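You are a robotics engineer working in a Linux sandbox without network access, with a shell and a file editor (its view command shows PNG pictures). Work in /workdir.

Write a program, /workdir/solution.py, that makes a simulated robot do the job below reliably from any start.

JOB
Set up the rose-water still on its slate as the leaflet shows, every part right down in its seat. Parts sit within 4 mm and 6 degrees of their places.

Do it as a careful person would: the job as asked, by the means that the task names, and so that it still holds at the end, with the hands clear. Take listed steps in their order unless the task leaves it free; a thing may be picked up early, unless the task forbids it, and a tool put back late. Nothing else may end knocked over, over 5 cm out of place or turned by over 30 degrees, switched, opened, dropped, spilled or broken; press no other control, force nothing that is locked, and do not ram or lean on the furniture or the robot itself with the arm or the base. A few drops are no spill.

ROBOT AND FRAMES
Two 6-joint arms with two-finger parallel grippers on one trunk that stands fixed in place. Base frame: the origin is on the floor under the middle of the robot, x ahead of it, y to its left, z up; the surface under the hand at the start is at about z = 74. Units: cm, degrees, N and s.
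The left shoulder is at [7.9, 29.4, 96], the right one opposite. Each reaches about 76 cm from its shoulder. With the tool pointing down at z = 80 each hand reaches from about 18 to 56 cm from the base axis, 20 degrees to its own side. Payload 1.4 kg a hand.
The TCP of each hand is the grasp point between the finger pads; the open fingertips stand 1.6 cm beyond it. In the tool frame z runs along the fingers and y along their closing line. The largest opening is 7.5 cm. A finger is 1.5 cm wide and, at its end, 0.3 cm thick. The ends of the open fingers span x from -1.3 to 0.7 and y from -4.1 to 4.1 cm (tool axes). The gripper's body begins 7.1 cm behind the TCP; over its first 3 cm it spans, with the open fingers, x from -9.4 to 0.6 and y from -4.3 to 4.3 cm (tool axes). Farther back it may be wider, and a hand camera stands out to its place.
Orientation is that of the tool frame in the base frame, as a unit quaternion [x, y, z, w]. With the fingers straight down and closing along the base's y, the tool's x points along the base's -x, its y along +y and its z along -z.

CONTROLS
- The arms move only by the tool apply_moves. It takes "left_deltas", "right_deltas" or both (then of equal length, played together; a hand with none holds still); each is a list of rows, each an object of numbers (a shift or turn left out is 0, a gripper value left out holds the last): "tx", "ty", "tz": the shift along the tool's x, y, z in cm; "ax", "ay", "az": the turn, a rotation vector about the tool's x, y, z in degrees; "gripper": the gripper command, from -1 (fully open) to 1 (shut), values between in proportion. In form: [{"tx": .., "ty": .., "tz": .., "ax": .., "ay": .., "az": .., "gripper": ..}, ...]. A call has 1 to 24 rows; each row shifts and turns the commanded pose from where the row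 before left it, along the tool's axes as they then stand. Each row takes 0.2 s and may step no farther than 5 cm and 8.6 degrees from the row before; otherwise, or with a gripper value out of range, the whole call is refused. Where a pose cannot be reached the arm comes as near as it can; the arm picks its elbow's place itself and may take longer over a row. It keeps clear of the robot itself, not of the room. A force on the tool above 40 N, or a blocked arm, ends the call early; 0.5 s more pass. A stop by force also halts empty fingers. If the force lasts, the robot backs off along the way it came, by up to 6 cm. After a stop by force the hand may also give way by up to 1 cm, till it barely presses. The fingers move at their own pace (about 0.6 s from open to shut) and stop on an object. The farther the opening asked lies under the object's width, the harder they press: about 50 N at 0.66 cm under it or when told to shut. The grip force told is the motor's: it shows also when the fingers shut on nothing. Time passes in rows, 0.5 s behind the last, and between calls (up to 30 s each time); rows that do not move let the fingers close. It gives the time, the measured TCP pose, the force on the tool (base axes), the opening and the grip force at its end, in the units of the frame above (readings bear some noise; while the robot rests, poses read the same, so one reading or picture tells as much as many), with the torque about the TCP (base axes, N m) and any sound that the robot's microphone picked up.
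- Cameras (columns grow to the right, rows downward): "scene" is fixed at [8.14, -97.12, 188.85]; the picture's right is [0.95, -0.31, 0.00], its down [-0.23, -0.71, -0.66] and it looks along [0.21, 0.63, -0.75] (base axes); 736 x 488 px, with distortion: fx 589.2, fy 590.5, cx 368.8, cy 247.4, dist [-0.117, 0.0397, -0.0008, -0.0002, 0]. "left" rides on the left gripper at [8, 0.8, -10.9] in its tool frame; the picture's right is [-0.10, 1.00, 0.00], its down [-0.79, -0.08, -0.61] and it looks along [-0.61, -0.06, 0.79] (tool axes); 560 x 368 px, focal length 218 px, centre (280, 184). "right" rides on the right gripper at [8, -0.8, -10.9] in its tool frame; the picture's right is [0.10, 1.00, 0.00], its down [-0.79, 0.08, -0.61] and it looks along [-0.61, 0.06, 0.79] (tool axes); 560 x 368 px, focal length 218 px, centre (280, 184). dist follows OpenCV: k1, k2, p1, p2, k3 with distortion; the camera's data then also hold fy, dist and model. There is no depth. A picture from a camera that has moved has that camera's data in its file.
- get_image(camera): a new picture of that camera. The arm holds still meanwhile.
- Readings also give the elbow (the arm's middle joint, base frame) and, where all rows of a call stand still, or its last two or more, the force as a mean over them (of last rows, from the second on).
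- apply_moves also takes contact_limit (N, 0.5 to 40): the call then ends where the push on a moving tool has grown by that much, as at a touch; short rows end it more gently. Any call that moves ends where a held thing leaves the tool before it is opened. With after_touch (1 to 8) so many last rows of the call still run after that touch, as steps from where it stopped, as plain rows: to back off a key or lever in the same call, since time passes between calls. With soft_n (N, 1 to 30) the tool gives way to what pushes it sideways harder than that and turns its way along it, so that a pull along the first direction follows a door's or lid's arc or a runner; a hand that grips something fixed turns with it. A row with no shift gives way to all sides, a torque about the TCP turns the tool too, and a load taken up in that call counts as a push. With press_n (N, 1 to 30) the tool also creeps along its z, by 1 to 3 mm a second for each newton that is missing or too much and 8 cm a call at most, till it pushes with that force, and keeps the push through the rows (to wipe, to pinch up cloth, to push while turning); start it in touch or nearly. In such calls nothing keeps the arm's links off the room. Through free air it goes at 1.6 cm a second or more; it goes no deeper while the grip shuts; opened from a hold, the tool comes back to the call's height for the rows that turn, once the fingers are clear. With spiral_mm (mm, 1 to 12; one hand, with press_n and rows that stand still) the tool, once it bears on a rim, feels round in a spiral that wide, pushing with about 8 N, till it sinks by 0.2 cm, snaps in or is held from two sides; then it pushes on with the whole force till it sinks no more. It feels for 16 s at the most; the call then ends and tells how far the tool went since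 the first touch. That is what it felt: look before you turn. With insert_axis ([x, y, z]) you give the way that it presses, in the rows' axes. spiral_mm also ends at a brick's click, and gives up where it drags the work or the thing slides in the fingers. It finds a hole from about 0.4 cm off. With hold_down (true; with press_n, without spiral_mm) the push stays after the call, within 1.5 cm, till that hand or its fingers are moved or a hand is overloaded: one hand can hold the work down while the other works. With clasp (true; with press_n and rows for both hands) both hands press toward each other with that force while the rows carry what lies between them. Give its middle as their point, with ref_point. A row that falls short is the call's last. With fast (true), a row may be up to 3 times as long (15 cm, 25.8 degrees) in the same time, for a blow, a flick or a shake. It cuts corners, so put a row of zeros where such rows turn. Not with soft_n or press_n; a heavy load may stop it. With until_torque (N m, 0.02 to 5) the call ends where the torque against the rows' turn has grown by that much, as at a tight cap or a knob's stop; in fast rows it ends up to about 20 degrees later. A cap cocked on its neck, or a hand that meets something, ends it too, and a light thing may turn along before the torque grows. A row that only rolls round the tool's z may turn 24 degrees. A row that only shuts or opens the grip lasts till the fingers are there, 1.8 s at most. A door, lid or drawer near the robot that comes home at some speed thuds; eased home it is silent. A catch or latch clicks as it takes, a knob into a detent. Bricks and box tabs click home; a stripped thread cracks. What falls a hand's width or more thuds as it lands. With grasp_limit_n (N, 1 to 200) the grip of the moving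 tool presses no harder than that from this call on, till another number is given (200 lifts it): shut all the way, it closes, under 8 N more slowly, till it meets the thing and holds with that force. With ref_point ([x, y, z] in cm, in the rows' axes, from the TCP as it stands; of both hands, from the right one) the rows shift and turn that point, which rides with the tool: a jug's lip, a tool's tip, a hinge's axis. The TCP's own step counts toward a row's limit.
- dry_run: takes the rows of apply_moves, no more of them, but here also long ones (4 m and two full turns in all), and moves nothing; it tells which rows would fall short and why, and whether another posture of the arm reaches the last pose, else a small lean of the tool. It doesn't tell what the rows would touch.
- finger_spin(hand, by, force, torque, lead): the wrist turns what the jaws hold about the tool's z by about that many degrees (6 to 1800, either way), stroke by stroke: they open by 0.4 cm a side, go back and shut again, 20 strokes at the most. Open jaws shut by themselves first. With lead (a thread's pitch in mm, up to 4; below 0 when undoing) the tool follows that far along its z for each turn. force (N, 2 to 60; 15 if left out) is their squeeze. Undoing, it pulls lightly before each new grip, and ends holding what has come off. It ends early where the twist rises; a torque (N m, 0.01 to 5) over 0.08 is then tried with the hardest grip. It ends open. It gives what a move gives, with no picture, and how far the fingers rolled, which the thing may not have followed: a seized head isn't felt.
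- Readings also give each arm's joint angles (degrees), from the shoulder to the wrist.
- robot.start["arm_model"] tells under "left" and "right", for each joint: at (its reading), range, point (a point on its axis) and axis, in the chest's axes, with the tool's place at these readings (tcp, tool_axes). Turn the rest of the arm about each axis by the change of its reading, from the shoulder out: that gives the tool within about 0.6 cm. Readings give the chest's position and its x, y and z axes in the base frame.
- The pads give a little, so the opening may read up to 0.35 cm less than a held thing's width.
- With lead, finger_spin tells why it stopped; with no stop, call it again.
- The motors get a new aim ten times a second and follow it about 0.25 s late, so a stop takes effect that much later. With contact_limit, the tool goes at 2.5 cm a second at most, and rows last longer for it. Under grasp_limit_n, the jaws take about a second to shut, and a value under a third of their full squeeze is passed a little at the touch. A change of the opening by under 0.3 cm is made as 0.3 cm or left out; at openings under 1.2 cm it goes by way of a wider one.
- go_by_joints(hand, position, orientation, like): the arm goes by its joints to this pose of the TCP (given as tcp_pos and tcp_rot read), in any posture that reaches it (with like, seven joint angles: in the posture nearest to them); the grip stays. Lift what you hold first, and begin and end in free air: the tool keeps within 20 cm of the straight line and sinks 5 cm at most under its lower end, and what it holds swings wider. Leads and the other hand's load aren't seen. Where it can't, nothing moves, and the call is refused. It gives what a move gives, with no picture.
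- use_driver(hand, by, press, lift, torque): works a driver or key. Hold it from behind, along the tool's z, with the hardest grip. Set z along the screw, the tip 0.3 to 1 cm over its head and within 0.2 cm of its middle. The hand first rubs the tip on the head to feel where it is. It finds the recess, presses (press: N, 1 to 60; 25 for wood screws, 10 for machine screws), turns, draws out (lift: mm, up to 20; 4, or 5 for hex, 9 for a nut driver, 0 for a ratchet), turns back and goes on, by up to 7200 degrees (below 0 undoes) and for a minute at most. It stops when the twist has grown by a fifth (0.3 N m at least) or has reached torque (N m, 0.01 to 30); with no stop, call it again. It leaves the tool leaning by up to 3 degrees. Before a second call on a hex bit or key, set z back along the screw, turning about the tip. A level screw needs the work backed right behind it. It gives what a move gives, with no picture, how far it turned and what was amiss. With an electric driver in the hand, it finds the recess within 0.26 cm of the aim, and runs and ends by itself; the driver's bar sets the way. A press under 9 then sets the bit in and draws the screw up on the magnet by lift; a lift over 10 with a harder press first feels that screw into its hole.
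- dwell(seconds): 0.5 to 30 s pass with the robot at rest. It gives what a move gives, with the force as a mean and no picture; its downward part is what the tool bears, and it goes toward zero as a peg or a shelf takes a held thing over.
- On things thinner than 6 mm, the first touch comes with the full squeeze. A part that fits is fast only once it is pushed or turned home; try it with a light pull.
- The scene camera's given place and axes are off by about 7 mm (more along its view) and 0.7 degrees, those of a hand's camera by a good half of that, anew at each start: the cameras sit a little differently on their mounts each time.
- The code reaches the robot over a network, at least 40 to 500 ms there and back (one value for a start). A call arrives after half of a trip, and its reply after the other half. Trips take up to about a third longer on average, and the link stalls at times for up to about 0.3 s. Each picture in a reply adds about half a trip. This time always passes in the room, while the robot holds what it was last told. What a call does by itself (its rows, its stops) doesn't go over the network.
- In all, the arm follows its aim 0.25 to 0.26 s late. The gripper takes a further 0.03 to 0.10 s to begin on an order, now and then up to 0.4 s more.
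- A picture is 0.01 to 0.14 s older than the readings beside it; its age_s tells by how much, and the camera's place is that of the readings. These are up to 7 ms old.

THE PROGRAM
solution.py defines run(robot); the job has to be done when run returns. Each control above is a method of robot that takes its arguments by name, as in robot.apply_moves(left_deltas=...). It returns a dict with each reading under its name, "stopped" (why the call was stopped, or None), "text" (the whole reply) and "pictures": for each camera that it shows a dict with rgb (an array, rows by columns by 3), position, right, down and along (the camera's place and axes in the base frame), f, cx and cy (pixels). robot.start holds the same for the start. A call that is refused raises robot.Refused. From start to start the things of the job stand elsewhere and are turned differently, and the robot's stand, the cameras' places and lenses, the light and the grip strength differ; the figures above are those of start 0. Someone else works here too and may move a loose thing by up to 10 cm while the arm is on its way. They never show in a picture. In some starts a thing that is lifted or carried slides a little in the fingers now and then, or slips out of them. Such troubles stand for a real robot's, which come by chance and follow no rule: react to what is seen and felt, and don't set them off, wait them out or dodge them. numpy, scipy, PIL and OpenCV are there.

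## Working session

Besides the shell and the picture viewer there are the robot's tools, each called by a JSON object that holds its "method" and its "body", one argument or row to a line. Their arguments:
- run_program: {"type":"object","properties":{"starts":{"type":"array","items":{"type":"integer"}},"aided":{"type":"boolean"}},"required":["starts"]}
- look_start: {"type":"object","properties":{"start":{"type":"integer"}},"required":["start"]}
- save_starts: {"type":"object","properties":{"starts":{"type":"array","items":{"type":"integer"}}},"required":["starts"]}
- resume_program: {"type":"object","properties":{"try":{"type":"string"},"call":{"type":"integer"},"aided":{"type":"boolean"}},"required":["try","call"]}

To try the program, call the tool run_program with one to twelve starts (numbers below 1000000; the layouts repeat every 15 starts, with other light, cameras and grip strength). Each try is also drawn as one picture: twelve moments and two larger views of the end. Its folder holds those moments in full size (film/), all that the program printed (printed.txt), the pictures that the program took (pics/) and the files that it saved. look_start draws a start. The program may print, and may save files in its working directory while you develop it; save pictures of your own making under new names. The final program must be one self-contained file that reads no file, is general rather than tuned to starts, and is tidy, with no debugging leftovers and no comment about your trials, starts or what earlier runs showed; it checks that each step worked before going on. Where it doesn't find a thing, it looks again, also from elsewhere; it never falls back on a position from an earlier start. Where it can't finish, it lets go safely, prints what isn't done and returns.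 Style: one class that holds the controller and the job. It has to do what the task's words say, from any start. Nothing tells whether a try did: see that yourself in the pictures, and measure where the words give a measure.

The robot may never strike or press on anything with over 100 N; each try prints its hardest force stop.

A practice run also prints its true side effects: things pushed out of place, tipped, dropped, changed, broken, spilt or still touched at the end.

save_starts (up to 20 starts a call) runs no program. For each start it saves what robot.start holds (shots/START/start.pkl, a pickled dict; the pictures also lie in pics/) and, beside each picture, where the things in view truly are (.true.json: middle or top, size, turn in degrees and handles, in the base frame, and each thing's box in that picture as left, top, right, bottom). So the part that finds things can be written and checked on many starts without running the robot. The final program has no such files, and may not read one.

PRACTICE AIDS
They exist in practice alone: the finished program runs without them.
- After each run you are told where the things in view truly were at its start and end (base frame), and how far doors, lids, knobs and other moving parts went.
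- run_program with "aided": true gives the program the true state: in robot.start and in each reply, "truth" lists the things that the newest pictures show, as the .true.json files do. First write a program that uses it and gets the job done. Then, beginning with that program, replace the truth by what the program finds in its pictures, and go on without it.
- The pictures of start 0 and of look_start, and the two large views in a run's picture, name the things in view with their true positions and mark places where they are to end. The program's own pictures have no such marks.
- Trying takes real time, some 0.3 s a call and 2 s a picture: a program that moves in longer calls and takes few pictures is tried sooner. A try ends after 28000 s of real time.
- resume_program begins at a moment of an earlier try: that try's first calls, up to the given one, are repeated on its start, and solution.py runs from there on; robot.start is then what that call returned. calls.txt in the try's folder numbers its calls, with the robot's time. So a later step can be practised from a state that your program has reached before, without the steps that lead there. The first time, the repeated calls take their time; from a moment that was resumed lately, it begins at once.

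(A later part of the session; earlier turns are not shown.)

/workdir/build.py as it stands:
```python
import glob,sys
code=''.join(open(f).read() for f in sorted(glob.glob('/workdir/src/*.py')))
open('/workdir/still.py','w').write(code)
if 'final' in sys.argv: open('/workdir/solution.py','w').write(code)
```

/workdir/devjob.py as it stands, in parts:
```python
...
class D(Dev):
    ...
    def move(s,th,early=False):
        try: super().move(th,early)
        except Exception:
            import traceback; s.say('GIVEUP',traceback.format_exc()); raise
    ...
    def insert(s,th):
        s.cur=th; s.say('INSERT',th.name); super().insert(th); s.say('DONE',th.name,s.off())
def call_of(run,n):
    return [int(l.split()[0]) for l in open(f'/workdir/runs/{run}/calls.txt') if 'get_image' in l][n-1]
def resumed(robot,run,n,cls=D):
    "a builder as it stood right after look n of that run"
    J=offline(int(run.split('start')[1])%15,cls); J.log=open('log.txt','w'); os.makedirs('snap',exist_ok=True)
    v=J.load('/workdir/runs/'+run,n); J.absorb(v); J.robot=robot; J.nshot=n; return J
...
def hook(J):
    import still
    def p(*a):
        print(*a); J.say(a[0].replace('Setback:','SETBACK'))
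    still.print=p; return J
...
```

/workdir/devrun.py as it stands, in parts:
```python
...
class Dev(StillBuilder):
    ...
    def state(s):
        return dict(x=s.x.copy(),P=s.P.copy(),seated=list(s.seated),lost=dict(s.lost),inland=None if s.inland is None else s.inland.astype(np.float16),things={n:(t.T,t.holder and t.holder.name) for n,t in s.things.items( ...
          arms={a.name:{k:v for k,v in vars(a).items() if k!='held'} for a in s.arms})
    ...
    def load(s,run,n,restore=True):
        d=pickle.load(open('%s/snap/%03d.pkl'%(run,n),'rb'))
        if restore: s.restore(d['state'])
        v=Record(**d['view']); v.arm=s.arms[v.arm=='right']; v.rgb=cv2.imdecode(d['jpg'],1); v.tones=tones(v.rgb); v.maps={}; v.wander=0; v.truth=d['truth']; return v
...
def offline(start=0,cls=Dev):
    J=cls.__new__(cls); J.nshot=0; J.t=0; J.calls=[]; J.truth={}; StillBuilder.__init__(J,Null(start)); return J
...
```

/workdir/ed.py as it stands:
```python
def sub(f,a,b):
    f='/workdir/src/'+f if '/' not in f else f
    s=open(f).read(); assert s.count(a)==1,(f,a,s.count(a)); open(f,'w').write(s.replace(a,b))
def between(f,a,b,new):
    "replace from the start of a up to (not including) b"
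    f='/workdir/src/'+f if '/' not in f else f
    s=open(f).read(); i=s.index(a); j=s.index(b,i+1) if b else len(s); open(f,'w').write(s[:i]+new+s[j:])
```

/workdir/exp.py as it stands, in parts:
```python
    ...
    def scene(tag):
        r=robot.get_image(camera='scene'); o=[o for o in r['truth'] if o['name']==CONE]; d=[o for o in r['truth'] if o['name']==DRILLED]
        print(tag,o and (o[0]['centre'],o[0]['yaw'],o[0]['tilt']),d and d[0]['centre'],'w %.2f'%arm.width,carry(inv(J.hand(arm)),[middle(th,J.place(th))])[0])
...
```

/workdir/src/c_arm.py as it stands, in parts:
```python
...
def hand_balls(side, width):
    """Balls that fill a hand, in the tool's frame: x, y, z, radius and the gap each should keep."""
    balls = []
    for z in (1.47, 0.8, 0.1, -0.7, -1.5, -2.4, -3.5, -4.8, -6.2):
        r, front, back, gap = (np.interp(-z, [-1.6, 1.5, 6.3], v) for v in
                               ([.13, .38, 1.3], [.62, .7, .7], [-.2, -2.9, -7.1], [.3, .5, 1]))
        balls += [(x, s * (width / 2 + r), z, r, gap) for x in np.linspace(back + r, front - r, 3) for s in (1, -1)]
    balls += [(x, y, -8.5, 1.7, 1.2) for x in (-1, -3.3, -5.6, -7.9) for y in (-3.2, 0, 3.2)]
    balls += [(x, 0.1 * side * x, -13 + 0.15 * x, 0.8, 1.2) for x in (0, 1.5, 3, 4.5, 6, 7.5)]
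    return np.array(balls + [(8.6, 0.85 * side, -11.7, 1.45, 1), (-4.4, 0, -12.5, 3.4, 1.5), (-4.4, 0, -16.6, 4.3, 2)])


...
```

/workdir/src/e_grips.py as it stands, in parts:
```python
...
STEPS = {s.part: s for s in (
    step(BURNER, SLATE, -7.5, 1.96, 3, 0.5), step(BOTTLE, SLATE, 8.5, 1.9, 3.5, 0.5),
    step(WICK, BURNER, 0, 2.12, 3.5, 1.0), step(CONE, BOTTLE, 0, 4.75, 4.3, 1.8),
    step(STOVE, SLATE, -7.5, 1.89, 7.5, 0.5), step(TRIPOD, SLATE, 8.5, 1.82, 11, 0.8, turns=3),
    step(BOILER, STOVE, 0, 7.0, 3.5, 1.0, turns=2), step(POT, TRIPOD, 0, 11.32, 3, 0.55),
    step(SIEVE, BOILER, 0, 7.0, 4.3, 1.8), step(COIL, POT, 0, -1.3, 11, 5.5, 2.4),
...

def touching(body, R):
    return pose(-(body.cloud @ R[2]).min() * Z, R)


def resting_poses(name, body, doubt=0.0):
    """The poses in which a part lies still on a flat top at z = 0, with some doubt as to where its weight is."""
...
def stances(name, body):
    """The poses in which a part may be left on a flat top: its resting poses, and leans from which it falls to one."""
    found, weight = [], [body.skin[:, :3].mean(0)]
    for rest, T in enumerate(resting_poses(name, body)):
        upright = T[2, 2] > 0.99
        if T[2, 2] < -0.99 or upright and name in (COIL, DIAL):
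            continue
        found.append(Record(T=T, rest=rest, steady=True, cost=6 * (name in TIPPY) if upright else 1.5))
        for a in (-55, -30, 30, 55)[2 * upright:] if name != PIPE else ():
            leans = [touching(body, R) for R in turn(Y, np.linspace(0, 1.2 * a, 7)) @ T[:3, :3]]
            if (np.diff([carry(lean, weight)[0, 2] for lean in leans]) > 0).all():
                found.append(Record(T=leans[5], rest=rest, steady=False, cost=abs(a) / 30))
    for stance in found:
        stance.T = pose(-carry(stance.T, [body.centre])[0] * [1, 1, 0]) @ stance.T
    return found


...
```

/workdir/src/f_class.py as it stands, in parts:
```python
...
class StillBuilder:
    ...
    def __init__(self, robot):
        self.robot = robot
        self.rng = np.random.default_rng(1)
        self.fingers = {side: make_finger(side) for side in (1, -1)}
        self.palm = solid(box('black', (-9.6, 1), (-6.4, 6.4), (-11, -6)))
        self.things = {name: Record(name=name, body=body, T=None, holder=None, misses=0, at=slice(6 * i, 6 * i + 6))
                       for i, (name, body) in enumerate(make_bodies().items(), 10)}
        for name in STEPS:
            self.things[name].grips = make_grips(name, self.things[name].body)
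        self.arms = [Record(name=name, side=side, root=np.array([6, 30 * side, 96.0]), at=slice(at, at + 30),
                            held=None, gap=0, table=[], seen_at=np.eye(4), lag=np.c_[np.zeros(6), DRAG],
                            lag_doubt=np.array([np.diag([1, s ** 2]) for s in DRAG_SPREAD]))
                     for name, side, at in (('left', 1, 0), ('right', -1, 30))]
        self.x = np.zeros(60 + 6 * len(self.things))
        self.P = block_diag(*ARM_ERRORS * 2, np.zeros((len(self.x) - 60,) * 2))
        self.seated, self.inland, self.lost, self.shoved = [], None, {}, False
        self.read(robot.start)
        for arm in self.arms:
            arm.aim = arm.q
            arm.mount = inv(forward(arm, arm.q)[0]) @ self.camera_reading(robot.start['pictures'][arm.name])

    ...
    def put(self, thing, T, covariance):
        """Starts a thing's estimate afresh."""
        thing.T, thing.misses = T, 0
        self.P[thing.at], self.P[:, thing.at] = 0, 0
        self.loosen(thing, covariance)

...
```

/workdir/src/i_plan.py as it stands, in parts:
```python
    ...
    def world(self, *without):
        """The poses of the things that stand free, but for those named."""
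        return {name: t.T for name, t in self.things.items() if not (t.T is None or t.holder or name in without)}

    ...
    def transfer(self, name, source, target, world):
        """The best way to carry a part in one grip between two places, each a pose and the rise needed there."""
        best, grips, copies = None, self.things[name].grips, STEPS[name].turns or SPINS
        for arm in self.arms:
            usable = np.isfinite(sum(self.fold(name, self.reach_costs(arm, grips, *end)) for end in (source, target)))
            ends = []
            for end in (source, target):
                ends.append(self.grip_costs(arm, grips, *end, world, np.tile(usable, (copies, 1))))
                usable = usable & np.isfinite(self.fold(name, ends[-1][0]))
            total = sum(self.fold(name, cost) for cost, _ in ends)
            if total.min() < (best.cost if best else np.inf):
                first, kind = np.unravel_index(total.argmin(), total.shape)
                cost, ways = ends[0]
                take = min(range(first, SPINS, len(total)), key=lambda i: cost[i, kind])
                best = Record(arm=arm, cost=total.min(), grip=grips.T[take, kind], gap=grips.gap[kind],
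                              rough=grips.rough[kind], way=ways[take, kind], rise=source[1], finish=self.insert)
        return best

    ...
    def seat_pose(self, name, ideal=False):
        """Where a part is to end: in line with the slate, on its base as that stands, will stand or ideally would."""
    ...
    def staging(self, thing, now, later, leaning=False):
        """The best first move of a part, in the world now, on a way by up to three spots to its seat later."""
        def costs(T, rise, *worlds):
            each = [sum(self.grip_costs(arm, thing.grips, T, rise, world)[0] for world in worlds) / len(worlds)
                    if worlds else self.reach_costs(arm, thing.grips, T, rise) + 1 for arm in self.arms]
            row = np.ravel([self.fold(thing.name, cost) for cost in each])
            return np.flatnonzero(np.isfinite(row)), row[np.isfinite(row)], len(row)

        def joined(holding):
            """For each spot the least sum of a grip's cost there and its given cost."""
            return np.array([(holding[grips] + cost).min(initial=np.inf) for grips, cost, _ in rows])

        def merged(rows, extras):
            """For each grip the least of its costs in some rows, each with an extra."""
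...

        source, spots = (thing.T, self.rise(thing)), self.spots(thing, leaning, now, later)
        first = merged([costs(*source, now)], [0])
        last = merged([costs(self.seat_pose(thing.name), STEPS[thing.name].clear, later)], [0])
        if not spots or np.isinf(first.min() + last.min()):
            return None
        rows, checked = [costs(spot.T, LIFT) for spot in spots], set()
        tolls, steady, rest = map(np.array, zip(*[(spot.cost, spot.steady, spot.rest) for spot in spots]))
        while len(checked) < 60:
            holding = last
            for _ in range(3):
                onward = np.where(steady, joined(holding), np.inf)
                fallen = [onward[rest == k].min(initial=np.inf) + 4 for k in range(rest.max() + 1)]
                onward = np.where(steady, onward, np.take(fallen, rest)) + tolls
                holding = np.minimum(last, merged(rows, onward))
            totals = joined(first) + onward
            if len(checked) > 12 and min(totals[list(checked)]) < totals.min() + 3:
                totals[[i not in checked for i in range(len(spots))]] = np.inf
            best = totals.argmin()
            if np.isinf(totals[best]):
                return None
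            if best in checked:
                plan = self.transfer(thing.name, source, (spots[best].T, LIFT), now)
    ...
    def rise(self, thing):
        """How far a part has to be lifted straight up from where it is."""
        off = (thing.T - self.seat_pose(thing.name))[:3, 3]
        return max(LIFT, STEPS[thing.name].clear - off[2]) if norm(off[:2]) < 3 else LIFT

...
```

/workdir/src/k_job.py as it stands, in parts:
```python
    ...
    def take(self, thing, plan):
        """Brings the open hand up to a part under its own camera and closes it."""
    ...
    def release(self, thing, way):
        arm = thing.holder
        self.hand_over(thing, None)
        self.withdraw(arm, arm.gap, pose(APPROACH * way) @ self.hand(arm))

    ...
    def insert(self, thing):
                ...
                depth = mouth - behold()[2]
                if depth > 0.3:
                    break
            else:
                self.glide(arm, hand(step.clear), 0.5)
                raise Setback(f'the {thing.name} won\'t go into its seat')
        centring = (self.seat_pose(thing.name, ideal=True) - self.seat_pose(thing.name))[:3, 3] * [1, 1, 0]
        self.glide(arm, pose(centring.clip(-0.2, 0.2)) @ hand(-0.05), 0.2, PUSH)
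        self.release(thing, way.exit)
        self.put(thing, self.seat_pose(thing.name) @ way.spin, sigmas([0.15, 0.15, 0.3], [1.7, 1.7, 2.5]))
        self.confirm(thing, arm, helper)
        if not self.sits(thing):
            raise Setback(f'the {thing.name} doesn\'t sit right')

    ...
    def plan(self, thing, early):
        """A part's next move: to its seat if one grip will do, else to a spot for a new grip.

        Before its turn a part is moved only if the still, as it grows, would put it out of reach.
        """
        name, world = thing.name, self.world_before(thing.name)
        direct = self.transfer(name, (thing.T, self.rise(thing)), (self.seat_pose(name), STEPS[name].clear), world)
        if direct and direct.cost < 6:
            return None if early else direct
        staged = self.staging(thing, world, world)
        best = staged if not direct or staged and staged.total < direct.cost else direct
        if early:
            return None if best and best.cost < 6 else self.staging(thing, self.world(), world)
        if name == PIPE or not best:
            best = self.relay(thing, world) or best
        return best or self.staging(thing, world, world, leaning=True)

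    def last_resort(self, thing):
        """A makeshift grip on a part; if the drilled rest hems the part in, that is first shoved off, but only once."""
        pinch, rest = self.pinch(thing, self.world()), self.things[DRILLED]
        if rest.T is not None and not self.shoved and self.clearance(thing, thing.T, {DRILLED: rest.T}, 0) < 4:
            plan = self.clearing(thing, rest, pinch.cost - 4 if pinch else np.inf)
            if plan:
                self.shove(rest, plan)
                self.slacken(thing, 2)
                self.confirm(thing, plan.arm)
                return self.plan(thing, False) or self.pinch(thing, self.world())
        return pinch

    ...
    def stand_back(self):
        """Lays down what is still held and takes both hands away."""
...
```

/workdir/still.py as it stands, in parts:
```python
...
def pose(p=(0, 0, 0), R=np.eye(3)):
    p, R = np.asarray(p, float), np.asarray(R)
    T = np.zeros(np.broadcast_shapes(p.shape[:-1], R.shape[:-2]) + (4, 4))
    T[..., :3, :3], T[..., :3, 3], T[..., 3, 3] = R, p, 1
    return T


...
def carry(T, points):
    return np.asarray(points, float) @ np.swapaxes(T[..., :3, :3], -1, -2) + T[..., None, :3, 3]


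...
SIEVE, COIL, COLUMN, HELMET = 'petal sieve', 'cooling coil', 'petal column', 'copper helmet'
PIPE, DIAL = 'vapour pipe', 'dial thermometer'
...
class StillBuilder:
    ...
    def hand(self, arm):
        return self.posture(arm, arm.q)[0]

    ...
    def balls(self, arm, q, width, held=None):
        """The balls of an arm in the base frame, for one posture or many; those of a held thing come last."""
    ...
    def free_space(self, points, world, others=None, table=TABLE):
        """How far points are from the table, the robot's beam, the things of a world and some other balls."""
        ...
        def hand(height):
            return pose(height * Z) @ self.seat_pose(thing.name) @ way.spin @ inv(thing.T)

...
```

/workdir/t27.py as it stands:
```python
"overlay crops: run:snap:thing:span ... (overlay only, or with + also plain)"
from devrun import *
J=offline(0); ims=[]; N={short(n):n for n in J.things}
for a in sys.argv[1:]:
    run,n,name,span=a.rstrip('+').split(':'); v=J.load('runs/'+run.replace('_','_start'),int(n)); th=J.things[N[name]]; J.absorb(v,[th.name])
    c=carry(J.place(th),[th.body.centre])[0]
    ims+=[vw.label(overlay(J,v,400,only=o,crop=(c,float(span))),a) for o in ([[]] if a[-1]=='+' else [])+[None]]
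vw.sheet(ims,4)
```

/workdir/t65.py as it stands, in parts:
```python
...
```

```bash
cd /workdir && ls runs/039_start55/pics runs/039_start55/film | head -30; python3 - <<'E'
import cv2,glob,numpy as np,json
f=sorted(glob.glob('/workdir/runs/039_start55/pics/*scene.png'))[-1]; im=cv2.imread(f); j=json.load(open(f[:-3]+'json')); 
p=np.array([45,10,76])-j['position']; c=np.array([p@j['right'],p@j['down']])/(p@j['along'])*j['f']+[j['cx'],j['cy']]
a=cv2.resize(im[int(c[1])-60:int(c[1])+40,int(c[0])-50:int(c[0])+50],None,fx=7,fy=7,interpolation=cv2.INTER_CUBIC)
f=sorted(glob.glob('/workdir/runs/039_start55/pics/*right.png'))[-1]; b=cv2.imread(f)[::-1,::-1]; b=cv2.resize(b,(1065,700))
cv2.imwrite('/workdir/v/a.png',np.hstack([a,b]))
E
```

```text
runs/039_start55/film:
00_0s.png
01_33s.png
02_101s.png
03_131s.png
04_170s.png
05_241s.png
06_336s.png
07_424s.png
08_528s.png
09_654s.png
10_937s.png
11_1018s.png

runs/039_start55/pics:
470_scene.json
470_scene.png
471_right.json
471_right.png
```

View /workdir/v/a.png

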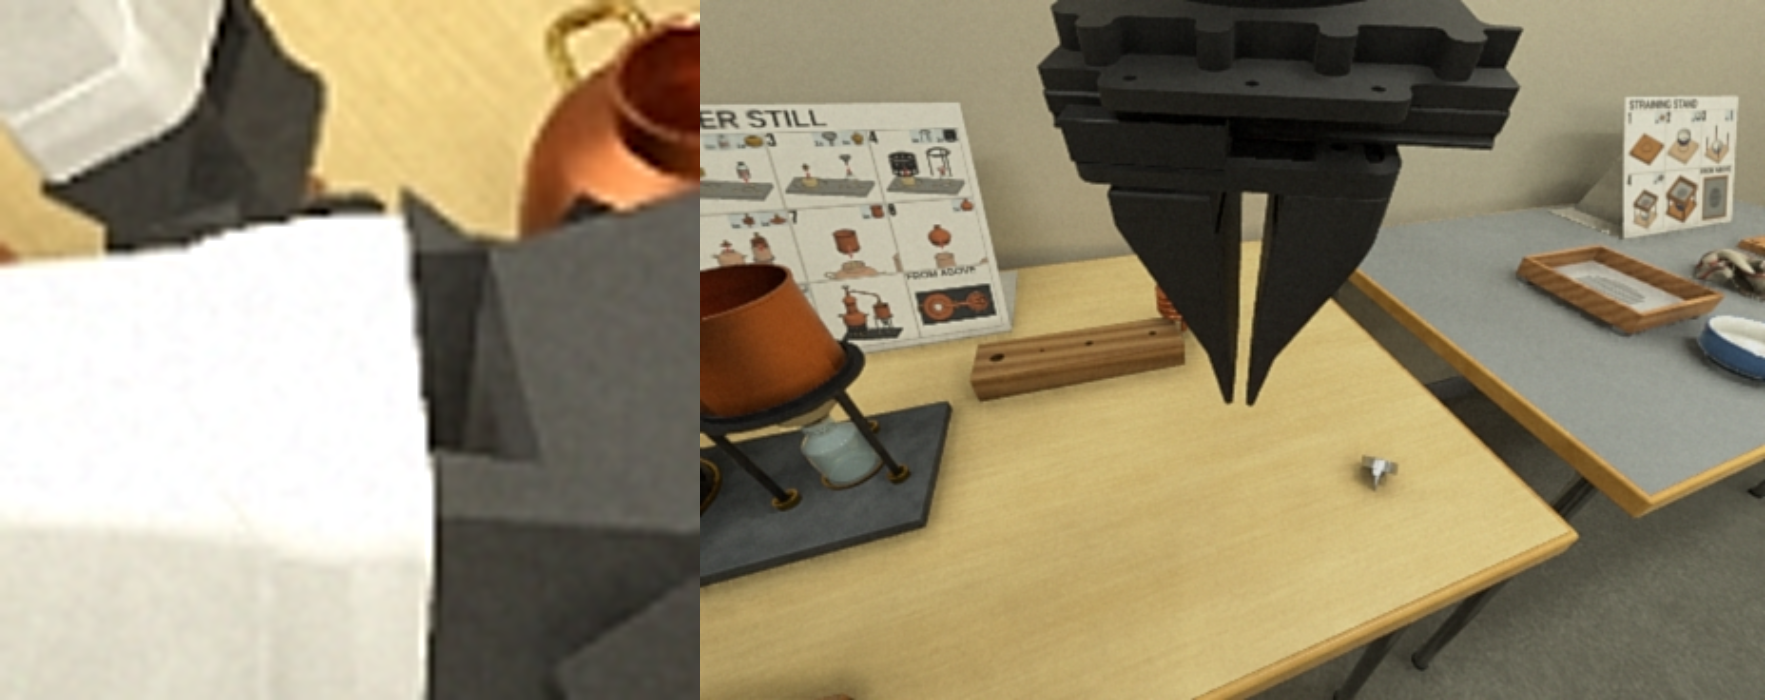

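View /workdir/runs/039_start55/film.png

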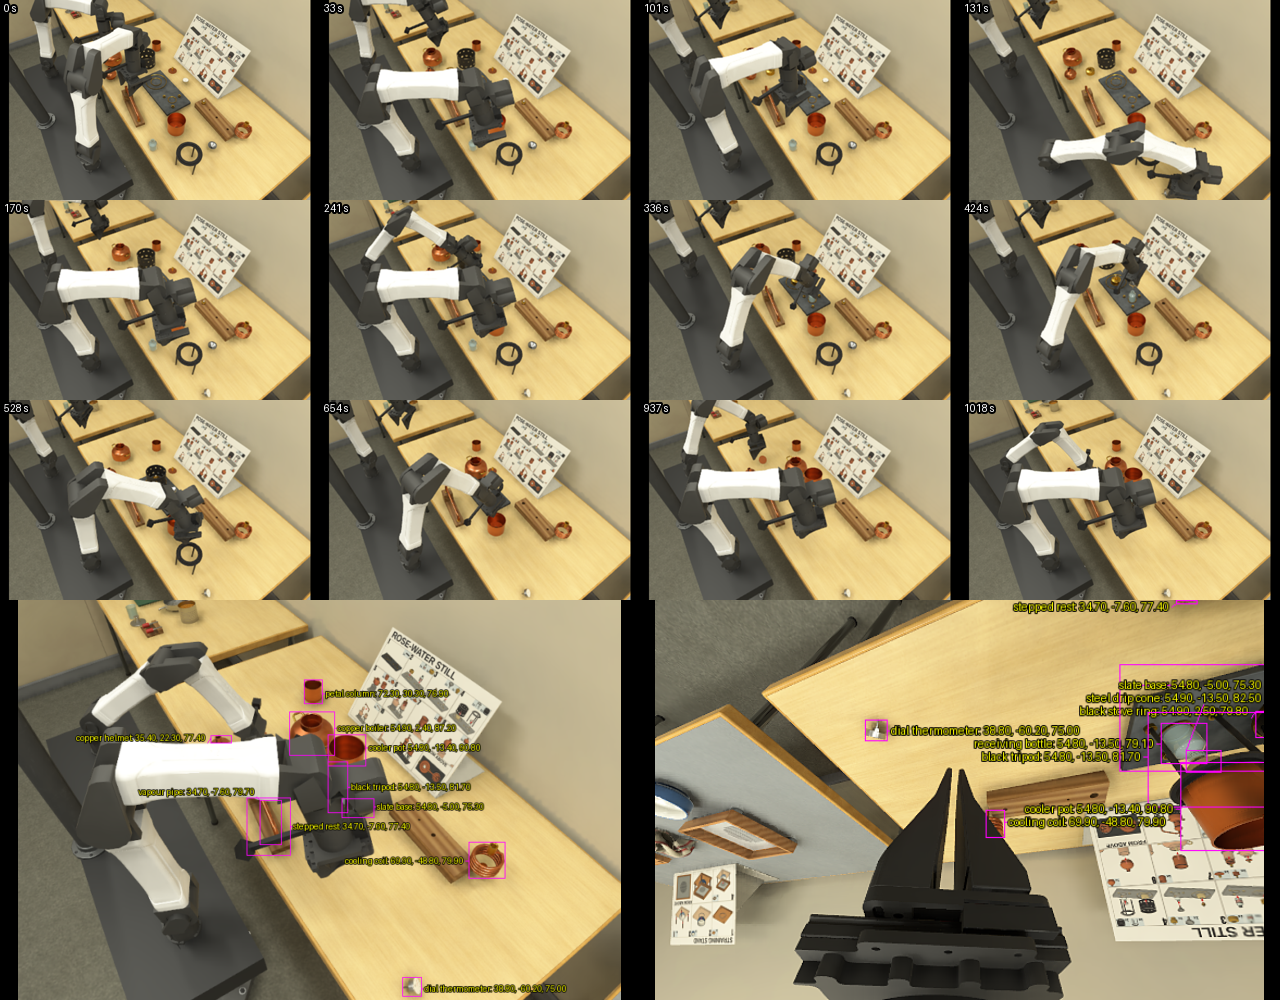

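```bash
cd /workdir && grep -n 'HAND_BALLS\|FINGER_BALLS\|ARM_BALLS' src/*.py | cut -c1-170; sed -n '/INSERT black stove/,/DONE black stove/p' runs/038_start60/log.txt | cut -c1-150 | head -64
```

```text
src/c_arm.py:8:FINGER_BALLS, HAND_BALLS, ARM_BALLS = 54, 75, 84
src/g_see.py:34:        balls = self.balls(other, view.q[other.name], view.width[other.name])[FINGER_BALLS:]
src/i_plan.py:41:        for link in (ARM_BALLS - 3, ARM_BALLS - 2, ARM_BALLS - 1):
src/i_plan.py:43:            own[..., HAND_BALLS:ARM_BALLS] = np.inf
src/i_plan.py:54:        return balls[np.r_[0:FINGER_BALLS:5, FINGER_BALLS:ARM_BALLS, ARM_BALLS:len(balls):4]]
src/i_plan.py:65:                fits = (gaps > np.where(np.arange(ARM_BALLS) < FINGER_BALLS, -0.2, 0.2 * balls[..., 4])).all(-1)
src/i_plan.py:222:                hand = hand_balls(arm.side, 4)[FINGER_BALLS % 4::4]
src/i_plan.py:323:        nodes, marks = nodes[keep], balls[keep][:, [0, HAND_BALLS - 3, HAND_BALLS], :3]
INSERT black stove ring
 look 78 l 0.69/219 off [-0.03 -0.25  8.32] tilt 0.6 true c[54.8, 7.2, 88.2] foot 84.1 tilt 1
 look 79 r 0.77/59 off [-0.03 -0.28  8.19] tilt 0.4 true c[54.8, 7.2, 88.1] foot 84.0 tilt 1
  glide err [ 0.09  0.21 -0.11] 0.2 off [0.09 0.2  2.09] tilt 0.3
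  glide err [ 0.11  0.25 -0.08] 0.5 off [0.15 0.25 1.23] tilt 0.3
 look 81 lr 0.69/219 0.66/72 off [0.1  0.21 1.24] tilt 0.4 true c[55.0, 7.8, 81.1] foot 77.0 tilt 1
  glide err [0.18 0.3  0.05] 0.5 off [0.24 0.27 0.87] tilt 0.2
  glide err [0.1  0.17 0.2 ] 0.7 off [0.19 0.21 0.41] tilt 0.5
  rub off [0.39 0.42 0.41] tilt 0.6
  rub off [0.36 0.36 0.45] tilt 0.3
 look 83 lr 0.70/220 0.65/71 off [0.29 0.16 0.43] tilt 0.2 true c[55.1, 7.7, 80.3] foot 76.3 tilt 0
  glide err [-0.07  0.07 -0.32] 0.3 off [-0.05  0.08  1.87] tilt 0.4
  glide err [0.03 0.08 0.2 ] 0.3 off [0.05 0.08 1.5 ] tilt 0.1
 look 85 lr 0.71/219 0.65/73 off [0.02 0.17 1.38] tilt 0.3 true c[54.9, 7.8, 81.2] foot 77.2 tilt 0
  glide err [-0.04  0.14 -0.04] 0.3 off [-0.07  0.17  0.74] tilt 0.5
  glide err [0.04 0.05 0.24] 0.4 off [0.08 0.09 0.47] tilt 0.4
  rub off [0.29 0.32 0.53] tilt 0.5
  rub off [0.3  0.36 0.55] tilt 0.3
 look 87 lr 0.69/219 0.63/71 off [0.27 0.31 0.46] tilt 0.2 true c[55.1, 7.8, 80.3] foot 76.3 tilt 0
  glide err [-0.05  0.11 -0.24] 0.5 off [-0.05  0.13  1.95] tilt 0.5
  glide err [ 0.07 -0.03 -0.08] 0.4 off [0.03 0.01 1.2 ] tilt 0.6
 look 89 lr 0.70/219 0.64/74 off [0.01 0.08 1.23] tilt 0.6 true c[55.0, 7.8, 81.0] foot 77.0 tilt 1 bott:0.16/34 cone:0.32/24
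  glide err [0.02 0.12 0.13] 0.2 off [-0.    0.14  0.91] tilt 0.4
  glide err [ 0.1  -0.09  0.17] 0.7 off [ 0.2  -0.11  0.44] tilt 0.4
  rub off [0.28 0.17 0.51] tilt 0.1
  rub off [0.49 0.19 0.53] tilt 0.2
 look 91 lr 0.71/221 0.66/71 off [0.49 0.14 0.44] tilt 0.2 true c[55.3, 7.7, 80.3] foot 76.3 tilt 0
  glide err [ 0.01  0.18 -0.11] 0.4 off [0.05 0.18 2.09] tilt 0.1
  glide err [0.02 0.15 0.06] 0.3 off [0.06 0.17 1.35] tilt 0.2
 look 93 lr 0.70/221 0.66/74 off [0.04 0.25 1.37] tilt 0.5 true c[55.0, 8.0, 81.2] foot 77.2 tilt 0 bott:0.12/26
  glide err [0.07 0.05 0.14] 0.2 off [0.1  0.06 0.94] tilt 0.1
  glide err [-0.02  0.01  0.2 ] 0.5 off [ 0.04 -0.01  0.47] tilt 0.2
  rub off [0.17 0.28 0.53] tilt 0.4
  rub off [0.22 0.37 0.52] tilt 0.6
 look 95 lr 0.70/220 0.58/73 off [0.2  0.27 0.49] tilt 0.5 true c[55.1, 7.8, 80.3] foot 76.3 tilt 1
  glide err [-0.01 -0.02 -0.12] 0.2 off [-0.   -0.02  7.38] tilt 0.3
SETBACK the black stove ring won't go into its seat.
RECOVER width 0.35
 look 96 l 0.69/220 off [0.01 0.16 7.44] tilt 0.3 true c[54.9, 7.7, 87.3] foot 83.3 tilt 0
INSERT black stove ring
 look 97 l 0.71/220 off [0.07 0.1  7.59] tilt 0.1 true c[54.9, 7.5, 87.5] foot 83.5 tilt 0
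 look 98 r 0.73/50 off [0.16 0.05 7.59] tilt 0.1 true c[55.0, 7.5, 87.5] foot 83.5 tilt 0
  glide err [-0.19  0.12 -0.11] 0.6 off [-0.19  0.14  2.07] tilt 0.7
  glide err [-0.03  0.04  0.05] 0.1 off [-0.03  0.04  1.35] tilt 0.3
 look 100 lr 0.69/220 0.72/81 off [-0.04  0.04  1.36] tilt 0.3 true c[54.8, 7.5, 81.2] foot 77.2 tilt 0
  glide err [-0.17 -0.03 -0.17] 0.4 off [-0.23 -0.03  0.64] tilt 0.5
  glide err [-0.1   0.14 -0.29] 0.2 off [-0.12  0.14 -0.04] tilt 0.4
 look 102 lr 0.70/190 0.75/61 off [-0.1   0.07  0.01] tilt 0.4 true c[54.8, 7.6, 79.9] foot 75.8 tilt 0
  glide err [-0.06 -0.2   0.05] 0.4 off [-0.12 -0.22  0.01] tilt 0.6
  glide err [ 0.21 -0.06  0.17] 0.4 off [-0.12 -0.22  0.01] tilt 0.6
 look 104 lr 0.63/231 0.75/64 off [ 0.01 -0.   -0.01] tilt 0.2 true c[54.9, 7.5, 79.8] foot 75.8 tilt 0
DONE black stove ring off [ 0.01 -0.   -0.01] tilt 0.2
```

```bash
cd /workdir && cat > e1.py <<'E'
from ed import *
sub('c_arm.py',"54, 75, 84","54, 79, 88")
sub('c_arm.py',"""    balls += [(x, 0.1 * side * x,""","""    balls += [(x, s * y, z, 1, 0.8) for x, y, z in ((-8.7, 3.6, -7.8), (-7.6, width / 2 + 2.3, -7)) for s in (1, -1)]
    balls += [(x, 0.1 * side * x,""")
sub('f_class.py',"""Record(name=name, body=body, T=None, holder=None, misses=0, at=slice(6 * i, 6 * i + 6))
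""","""Record(name=name, body=body, T=None, holder=None, misses=0, laid=0,
                                    at=slice(6 * i, 6 * i + 6))
""")
sub('k_job.py',"""        self.release(thing, way.exit)
        self.put(thing, pose((T""","""        self.release(thing, way.exit)
        thing.laid += 1
        self.put(thing, pose((T""")
sub('k_job.py',"""        return best or self.staging(thing, world, world, leaning=True)
""","""        if not best or best is staged and staged.total > 16:
            best = self.staging(thing, world, world, leaning=True) or best
        return best
""")
sub('i_plan.py',"""to its seat later.\"\"\"
""","""to its seat later.

        The more often the part has been laid down, the more it costs to lay it the same way up once more.
        \"\"\"
""")
sub('i_plan.py',"""        while len(checked) < 60:
""","""        tolls += [2 * thing.laid * (abs(spot.T[2, 2] - thing.T[2, 2]) < 0.1) for spot in spots]
        while len(checked) < 60:
""")
sub('./devrun.py',"if k in('gap','misses')","if k in('gap','misses','laid')")
E
python3 e1.py; python3 build.py; python3 t65.py 038_55:148:siev &  python3 t65.py 038_55:142:siev > o1.txt; wait; cat o1.txt; python3 t65.py 038_55:155:siev &  python3 t65.py 038_55:135:siev > o1.txt; wait; cat o1.txt
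```

```text
[(0, True, 0, 0), (0, False, 30, 1.0), (0, False, 55, 1.8333333333333333), (2, True, 129, 1.5), (2, False, 99, 1.0), (2, False, 159, 1.0)]
direct 0s ('left', 'cost 64.7 total 0.0 gap 1.2 pitch 39', False)
staged 21s ('left', 'cost 5.5 total 22.9 gap 5.2 pitch 30', (array([46.49, 22.97, 76.17]), 129))
lean 32s ('left', 'cost 6.9 total 15.8 gap 1.2 pitch 49', (array([45.91, 31.31, 75.3 ]), 30))
relay 4s None
pinch 14s ('left', 'cost 1.1 total 0.0 gap 5.4 pitch 18', False)
[(0, True, 0, 0), (0, False, 30, 1.0), (0, False, 55, 1.8333333333333333), (2, True, 129, 1.5), (2, False, 99, 1.0), (2, False, 159, 1.0)]
direct 0s None
staged 10s ('left', 'cost 6.6 total 23.4 gap 5.2 pitch 31', (array([46.21, 30.93, 76.17]), 129))
lean 21s ('left', 'cost 6.1 total 17.3 gap 5.2 pitch 41', (array([57.54, 23.8 , 76.8 ]), 159))
relay 4s None
pinch 17s ('left', 'cost 1.1 total 0.0 gap 5.4 pitch 36', False)
[(0, True, 0, 0), (0, False, 30, 1.0), (0, False, 55, 1.8333333333333333), (2, True, 129, 1.5), (2, False, 99, 1.0), (2, False, 159, 1.0)]
direct 0s ('left', 'cost 39.2 total 0.0 gap 1.2 pitch 39', False)
staged 28s ('left', 'cost 5.3 total 73.0 gap 5.2 pitch 30', (array([38.61, 35.1 , 76.17]), 129))
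lean 34s ('left', 'cost 5.5 total 14.5 gap 1.2 pitch 49', (array([48.09, 24.69, 75.3 ]), 30))
relay 4s None
pinch 16s ('left', 'cost 1.3 total 0.0 gap 5.4 pitch 8', False)
[(0, True, 0, 0), (0, False, 30, 1.0), (0, False, 55, 1.8333333333333333), (2, True, 129, 1.5), (2, False, 99, 1.0), (2, False, 159, 1.0)]
direct 0s None
staged 1s None
lean 1s None
relay 4s None
pinch 19s ('left', 'cost 14.3 total 0.0 gap 4.8 pitch 53', False)
```

```bash
cd /workdir && cat > e1.py <<'E'
from ed import *
between('k_job.py',"        direct = self.transfer(name,","    def last_resort","""        best = self.transfer(name, (thing.T, self.rise(thing)), (self.seat_pose(name), STEPS[name].clear), world)
        if best and best.cost < 6:
            return None if early else best
        best = cheapest(best, self.staging(thing, world, world))
        if early:
            return None if best and best.cost < 6 else self.staging(thing, self.world(), world)
        relay = (name == PIPE or not best) and self.relay(thing, world)
        if not (relay or best and best.total < 16):
            best = cheapest(best, self.staging(thing, world, world, leaning=True))
        return relay or best

""")
sub('e_grips.py',"def touching(body, R):","""def cheapest(*plans):
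    return min(filter(None, plans), key=lambda plan: plan.total, default=None)


def touching(body, R):""")
sub('i_plan.py',"""                best = Record(arm=arm, cost=total.min(), grip=grips.T[take, kind], gap=grips.gap[kind],
                              rough=grips.rough[kind], way=ways[take, kind], rise=source[1], finish=self.insert)
""","""                best = Record(arm=arm, cost=total.min(), total=total.min(), grip=grips.T[take, kind],
                              gap=grips.gap[kind], rough=grips.rough[kind], way=ways[take, kind], rise=source[1],
                              finish=self.insert)
""")
sub('i_plan.py',"[2 * thing.laid * (abs(spot.T[2, 2] - thing.T[2, 2]) < 0.1) for spot in spots]","2 * thing.laid * (abs(rest - thing.T[2, 2]) < 0.1)")
sub('i_plan.py',"""                fallen = [onward[rest == k].min(initial=np.inf) + 4 for k in range(rest.max() + 1)]
                onward = np.where(steady, onward, np.take(fallen, rest)) + tolls
""","""                fallen = np.where(rest[:, None] == rest, onward, np.inf).min(1) + 4
                onward = np.where(steady, onward, fallen) + tolls
""")
sub('e_grips.py',"""    for rest, T in enumerate(resting_poses(name, body)):
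        upright = T[2, 2] > 0.99
        if T[2, 2] < -0.99 or""","""    for T in resting_poses(name, body):
        rest, upright = T[2, 2], T[2, 2] > 0.99
        if rest < -0.99 or""")
E
python3 e1.py; python3 build.py; sed -n '/def plan/,/def last_resort/p' src/k_job.py; python3 - <<'E'
from devjob import *
print([(n,call_of('038_start55',n)) for n in (141,147,154,134)])
E
cat > solution.py <<'E'
import sys; sys.path.insert(0,'/workdir')
from devjob import *
def run(robot):
    J=hook(resumed(robot,'038_start55',141)); J.things[SIEVE].laid=1
    try: J.move(J.things[SIEVE])
    finally: J.stand_back()
E
```

```text
    def plan(self, thing, early):
        """A part's next move: to its seat if one grip will do, else to a spot for a new grip.

        Before its turn a part is moved only if the still, as it grows, would put it out of reach.
        """
        name, world = thing.name, self.world_before(thing.name)
        best = self.transfer(name, (thing.T, self.rise(thing)), (self.seat_pose(name), STEPS[name].clear), world)
        if best and best.cost < 6:
            return None if early else best
        best = cheapest(best, self.staging(thing, world, world))
        if early:
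            return None if best and best.cost < 6 else self.staging(thing, self.world(), world)
        relay = (name == PIPE or not best) and self.relay(thing, world)
        if not (relay or best and best.total < 16):
            best = cheapest(best, self.staging(thing, world, world, leaning=True))
        return relay or best

    def last_resort(self, thing):
[(141, 371), (147, 389), (154, 411), (134, 348)]
```

{"method": "resume_program", "body": {
  "try": "038_start55",
  "call": 371,
  "aided": true
}}

```text
start 55: the program ran to its end; ended at 1136 s after 89 calls; force stops 0; side effects: none; picture: runs/040_start55/film.png
truly, at the start (base frame, cm): spirit burner middle [46.8, 19.2, 75.6], turned 5.0 degrees; wick holder middle [66.3, -25.1, 77.9], turned -92.0 degrees; black stove ring middle [59.2, 21.0, 78.0], turned -90.0 degrees; copper boiler middle [42.4, 34.9, 78.4], turned -78.0 degrees; petal sieve middle [69.0, 6.6, 75.4], turned -19.0 degrees; petal column middle [72.3, 30.3, 76.9], turned -21.0 degrees; copper helmet middle [35.4, 22.3, 77.4], turned -93.0 degrees; receiving bottle middle [32.3, -31.1, 77.3], turned 138.0 degrees; steel drip cone middle [54.0, -46.1, 75.9], turned -88.0 degrees; black tripod middle [40.2, -46.2, 79.9], turned 55.0 degrees; cooler pot middle [46.8, -28.4, 77.8], turned 149.0 degrees; cooling coil middle [69.9, -48.8, 79.9], turned -60.0 degrees; vapour pipe middle [34.7, -7.6, 79.7], turned -98.0 degrees; dial thermometer middle [69.0, -6.2, 75.5], turned -31.0 degrees; stepped rest middle [34.7, -7.6, 77.4], turned -98.0 degrees; slate base middle [54.8, -5.0, 75.3], turned -90.0 degrees
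truly, at the end (base frame, cm): black stove ring middle [54.9, 2.5, 79.8], turned -105.0 degrees; copper boiler middle [54.9, 2.5, 87.2], turned -91.0 degrees; petal sieve middle [54.9, 2.5, 91.2], turned 134.0 degrees; petal column middle [72.3, 30.3, 76.9], turned -21.0 degrees; copper helmet middle [35.4, 22.3, 77.4], turned -93.0 degrees; receiving bottle middle [54.8, -13.5, 79.1], turned 129.0 degrees; steel drip cone middle [54.9, -13.5, 82.5], turned -19.0 degrees; black tripod middle [54.8, -13.5, 81.7], turned 150.0 degrees; cooler pot middle [54.8, -13.4, 90.8], turned -170.0 degrees; cooling coil middle [69.9, -48.8, 79.9], turned -60.0 degrees; vapour pipe middle [34.7, -7.6, 79.7], turned -98.0 degrees; dial thermometer middle [38.8, -60.2, 75.0], turned -123.0 degrees; drilled rest middle [66.0, -34.8, 75.7], turned -92.0 degrees; stepped rest middle [34.7, -7.6, 77.4], turned -98.0 degrees
```

```bash
cd /workdir && cut -c1-150 runs/040_start55/log.txt | head -90
```

```text
PICK petal sieve left cost 6.1 pitch 41 set_down t=0
 look 142 l 0.80/49  true c[63.2, 20.0, 75.3] foot 71.7 tilt 129
  glide err [-0.08 -0.   -0.16] 0.2 
 look 143 l 0.79/49  true c[63.2, 20.0, 75.3] foot 71.7 tilt 129
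  glide err [-0.03  0.03  0.02] 0.1 
 look 144 l 0.80/50  true c[63.2, 20.0, 75.3] foot 71.7 tilt 129
  glide err [-0.02 -0.05 -0.11] 0.2 
 look 145 l 0.79/44  true c[63.2, 20.1, 79.0] foot 75.4 tilt 130
 width 5.08 gap 5.2
SET_DOWN petal sieve [57.54 23.8  76.8 ] [ 0.33  0.14 -0.93]
 look 146 l 0.79/44  true c[59.0, 23.5, 79.4] foot 76.9 tilt 158
  glide err [0.02 0.   0.07] 0.4 
  glide err [-0.02  0.13 -0.06] 0.3 
  glide err [-0.39 -0.01 -0.26] 1.0 
 look 147 l 0.77/50  true c[58.3, 22.5, 75.3] foot 71.7 tilt 130
PICK petal sieve left cost 5.0 pitch 45 set_down t=930
 look 148* l 0.66/61  true c[58.3, 22.5, 75.3] foot 71.7 tilt 130
  glide err [ 0.08 -0.01  0.17] 0.5 
 look 149 l 0.70/68  true c[58.3, 22.5, 75.3] foot 71.7 tilt 130
  glide err [ 0.28 -0.44  1.41] 2.0 
 look 150* l 0.74/72  true c[58.3, 22.5, 75.3] foot 71.7 tilt 130
  glide err [ 0.4  -0.78  1.45] 3.0 
 look 151 l 0.69/76  true c[58.3, 22.5, 75.3] foot 71.7 tilt 130
  glide err [ 0.72 -0.82  1.45] 3.0 
  glide err [-0.56  0.69 -1.71] 3.7 
 look 152 l 0.68/74  true c[57.6, 23.6, 77.4] foot 73.7 tilt 131
 width 4.91 gap 5.2
SET_DOWN petal sieve [55.75 22.43 76.8 ] [ 0.18 -0.31 -0.93]
 look 153 l 0.74/75  true c[57.0, 22.2, 78.8] foot 76.4 tilt 160
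  glide err [0.05 0.1  0.06] 0.1 
  glide err [ 0.05 -0.02  0.09] 0.3 
  glide err [0.14 0.25 0.4 ] 0.6 
 look 154** l 0.70/68  true c[57.3, 23.3, 75.3] foot 71.7 tilt 130
PICK petal sieve left cost 7.2 pitch 45 set_down t=1000
 look 155 l 0.63/82  true c[57.3, 23.3, 75.3] foot 71.7 tilt 130
  glide err [-0.04  0.32 -0.04] 0.5 
 look 156 l 0.59/90  true c[57.3, 23.3, 75.3] foot 71.7 tilt 130
  glide err [ 0.16 -0.2  -0.03] 0.5 
 look 157 l 0.59/92  true c[57.3, 23.3, 75.3] foot 71.7 tilt 130
  glide err [-0.07  0.06 -0.03] 0.2 
 look 158 l 0.61/91  true c[57.3, 23.3, 75.3] foot 71.7 tilt 130
  glide err [ 0.16 -0.05  0.18] 0.2 
 look 159 l 0.66/85  true c[57.5, 23.2, 79.4] foot 75.8 tilt 129
 width 5.12 gap 5.2
SET_DOWN petal sieve [38.33 37.1  76.13] [-0.24 -0.78  0.57]
 look 160 l 0.75/85  true c[39.1, 36.0, 80.4] foot 76.7 tilt 57
  glide err [ 0.05 -0.06  0.02] 0.4 
  glide err [-0.09 -0.15 -0.03] 0.4 
  glide err [0.28 0.08 0.46] 0.3 
 look 161* l 0.58/61  true c[39.7, 36.8, 75.4] foot 74.0 tilt 0
PICK petal sieve left cost 1.7 pitch 43 insert t=1065
 look 162* l 0.67/63  true c[39.7, 36.8, 75.4] foot 74.0 tilt 0
  glide err [-0.18  0.02 -0.5 ] 1.3 
 look 163 l 0.75/79  true c[39.7, 36.8, 75.4] foot 74.0 tilt 0
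  glide err [-0.13 -0.16 -0.13] 0.0 
 look 164 l 0.71/85  true c[39.7, 36.8, 75.4] foot 74.0 tilt 0
  glide err [-0.13 -0.13  0.13] 0.2 
 look 165 l 0.72/84  true c[39.7, 36.8, 75.4] foot 74.0 tilt 0
  glide err [ 0.04 -0.    0.17] 0.3 
 look 166 l 0.67/77  true c[39.8, 36.9, 79.5] foot 78.1 tilt 0
 width 1.16 gap 1.2
INSERT petal sieve
 look 167 l 0.66/77 off [ 0.34 -0.03  3.92] tilt 0.3 true c[55.2, 2.4, 95.2] foot 93.8 tilt 0
 look 168 r 0.53/20 off [ 0.29 -0.01  4.11] tilt 0.2 true c[55.2, 2.4, 95.2] foot 93.8 tilt 0
  glide err [-0.19  0.09  0.11] 0.4 off [-0.21  0.1   3.6 ] tilt 0.5
  glide err [-0.06  0.03  0.02] 0.3 off [-0.06  0.02  2.62] tilt 0.3
 look 170 lr 0.70/78 0.60/20 off [-0.06  0.12  2.47] tilt 0.1 true c[54.9, 2.6, 93.7] foot 92.3 tilt 0
  glide err [-0.02 -0.03 -0.03] 0.2 off [-0.03 -0.04  2.07] tilt 0.3
  glide err [-0.19  0.1  -0.3 ] 0.7 off [-0.23  0.12  1.25] tilt 0.7
 look 172 lr 0.70/41 0.58/11 off [-0.15  0.12  1.15] tilt 0.1 true c[54.8, 2.6, 92.4] foot 90.9 tilt 0
  glide err [ 0.09 -0.08  0.12] 0.4 off [-0.03  0.02  0.08] tilt 0.4
  glide err [-0.05  0.07  0.02] 0.1 off [-0.03  0.02  0.08] tilt 0.4
 look 174 lr 0.67/39 0.59/14 off [-0.03  0.07  0.01] tilt 0.7 true c[54.9, 2.5, 91.2] foot 89.8 tilt 0
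DONE petal sieve off [-0.03  0.07  0.01] tilt 0.7
```

```bash
cd /workdir && cat > t66.py <<'E'
from devjob import *
J=offline(10)
for n in (149,150,151):
    v=J.load('runs/040_start55',n); a=J.arms[0]; W=J.world(); print(n,a.q,a.aim,J.hand(a)[:3].round(2).tolist(),a.width)
    for k in list(W)+[None]:
        b=J.balls(a,a.q,a.width); g=J.free_space(b[:,:3],{k:W[k]} if k else {},table=0 if k else TABLE)-b[:,3]
        if g.min()<4: print('   ',k,g.argmin(),g.min().round(2),b[g.argmin()].round(1),carry(inv(J.hand(a)),b[g.argmin()][None,:3]))
E
python3 t66.py;  python3 t27.py 040_55:150:siev:40+ 040_55:151:siev:40+
```

```text
149 [ 23.11  49.04 114.58 -43.05 129.7  -22.22] [ 23.42  49.63 113.7  -42.97 130.34 -22.48] [[-0.54, -0.02, 0.84, 54.63], [0.53, 0.76, 0.36, 22.09], [-0.65, 0.65, -0.4, 77.83]] 7.48
    slate base 51 3.98 [51.2 14.3 79.1  1.3  1. ] [[-3.16 -5.02 -6.2 ]]
    black stove ring 69 1.7 [53.  10.9 81.7  1.   0.8] [[-7.6  -6.04 -7.  ]]
    copper boiler 63 2.05 [51.9 12.3 84.3  1.7  1.2] [[-7.9 -3.2 -8.5]]
    copper helmet 76 1.05 [40.1 23.1 77.5  1.4  1. ] [[  8.6    0.85 -11.7 ]]
    petal sieve 5 0.27 [55.7 19.9 74.4  0.1  0.3] [[ 0.48 -3.88  1.47]]
    None 5 0.28 [55.7 19.9 74.4  0.1  0.3] [[ 0.48 -3.88  1.47]]
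150 [ 23.6   52.71 109.79 -44.45 130.99 -25.85] [ 22.85  54.53 108.97 -43.65 130.09 -25.54] [[-0.52, -0.02, 0.85, 56.32], [0.57, 0.73, 0.37, 21.41], [-0.63, 0.68, -0.37, 77.65]] 7.45
    slate base 51 3.08 [52.8 13.6 78.5  1.3  1. ] [[-3.16 -5.01 -6.2 ]]
    black stove ring 69 0.93 [54.5 10.1 81.   1.   0.8] [[-7.6  -6.02 -7.  ]]
    copper boiler 63 1.04 [53.3 11.4 83.6  1.7  1.2] [[-7.9 -3.2 -8.5]]
    copper helmet 76 2.65 [41.8 22.6 77.1  1.4  1. ] [[  8.6    0.85 -11.7 ]]
    petal sieve 5 0.67 [57.4 19.4 74.2  0.1  0.3] [[ 0.48 -3.87  1.47]]
    None 5 0.03 [57.4 19.4 74.2  0.1  0.3] [[ 0.48 -3.87  1.47]]
151 [ 23.57  53.8  110.55 -48.84 130.85 -26.91] [ 22.57  56.26 110.67 -47.01 129.92 -27.12] [[-0.49, -0.03, 0.87, 56.53], [0.58, 0.73, 0.36, 21.27], [-0.65, 0.68, -0.34, 77.54]] 7.45
    slate base 51 2.88 [52.9 13.6 78.3  1.3  1. ] [[-3.16 -5.01 -6.2 ]]
    black stove ring 69 0.83 [54.4 10.  80.8  1.   0.8] [[-7.6  -6.03 -7.  ]]
    copper boiler 63 1.02 [53.1 11.3 83.4  1.7  1.2] [[-7.9 -3.2 -8.5]]
    copper helmet 76 2.89 [42.1 22.7 76.5  1.4  1. ] [[  8.6    0.85 -11.7 ]]
    petal sieve 5 1.0 [57.7 19.2 74.1  0.1  0.3] [[ 0.48 -3.87  1.47]]
    None 5 -0.04 [57.7 19.2 74.1  0.1  0.3] [[ 0.48 -3.87  1.47]]
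```

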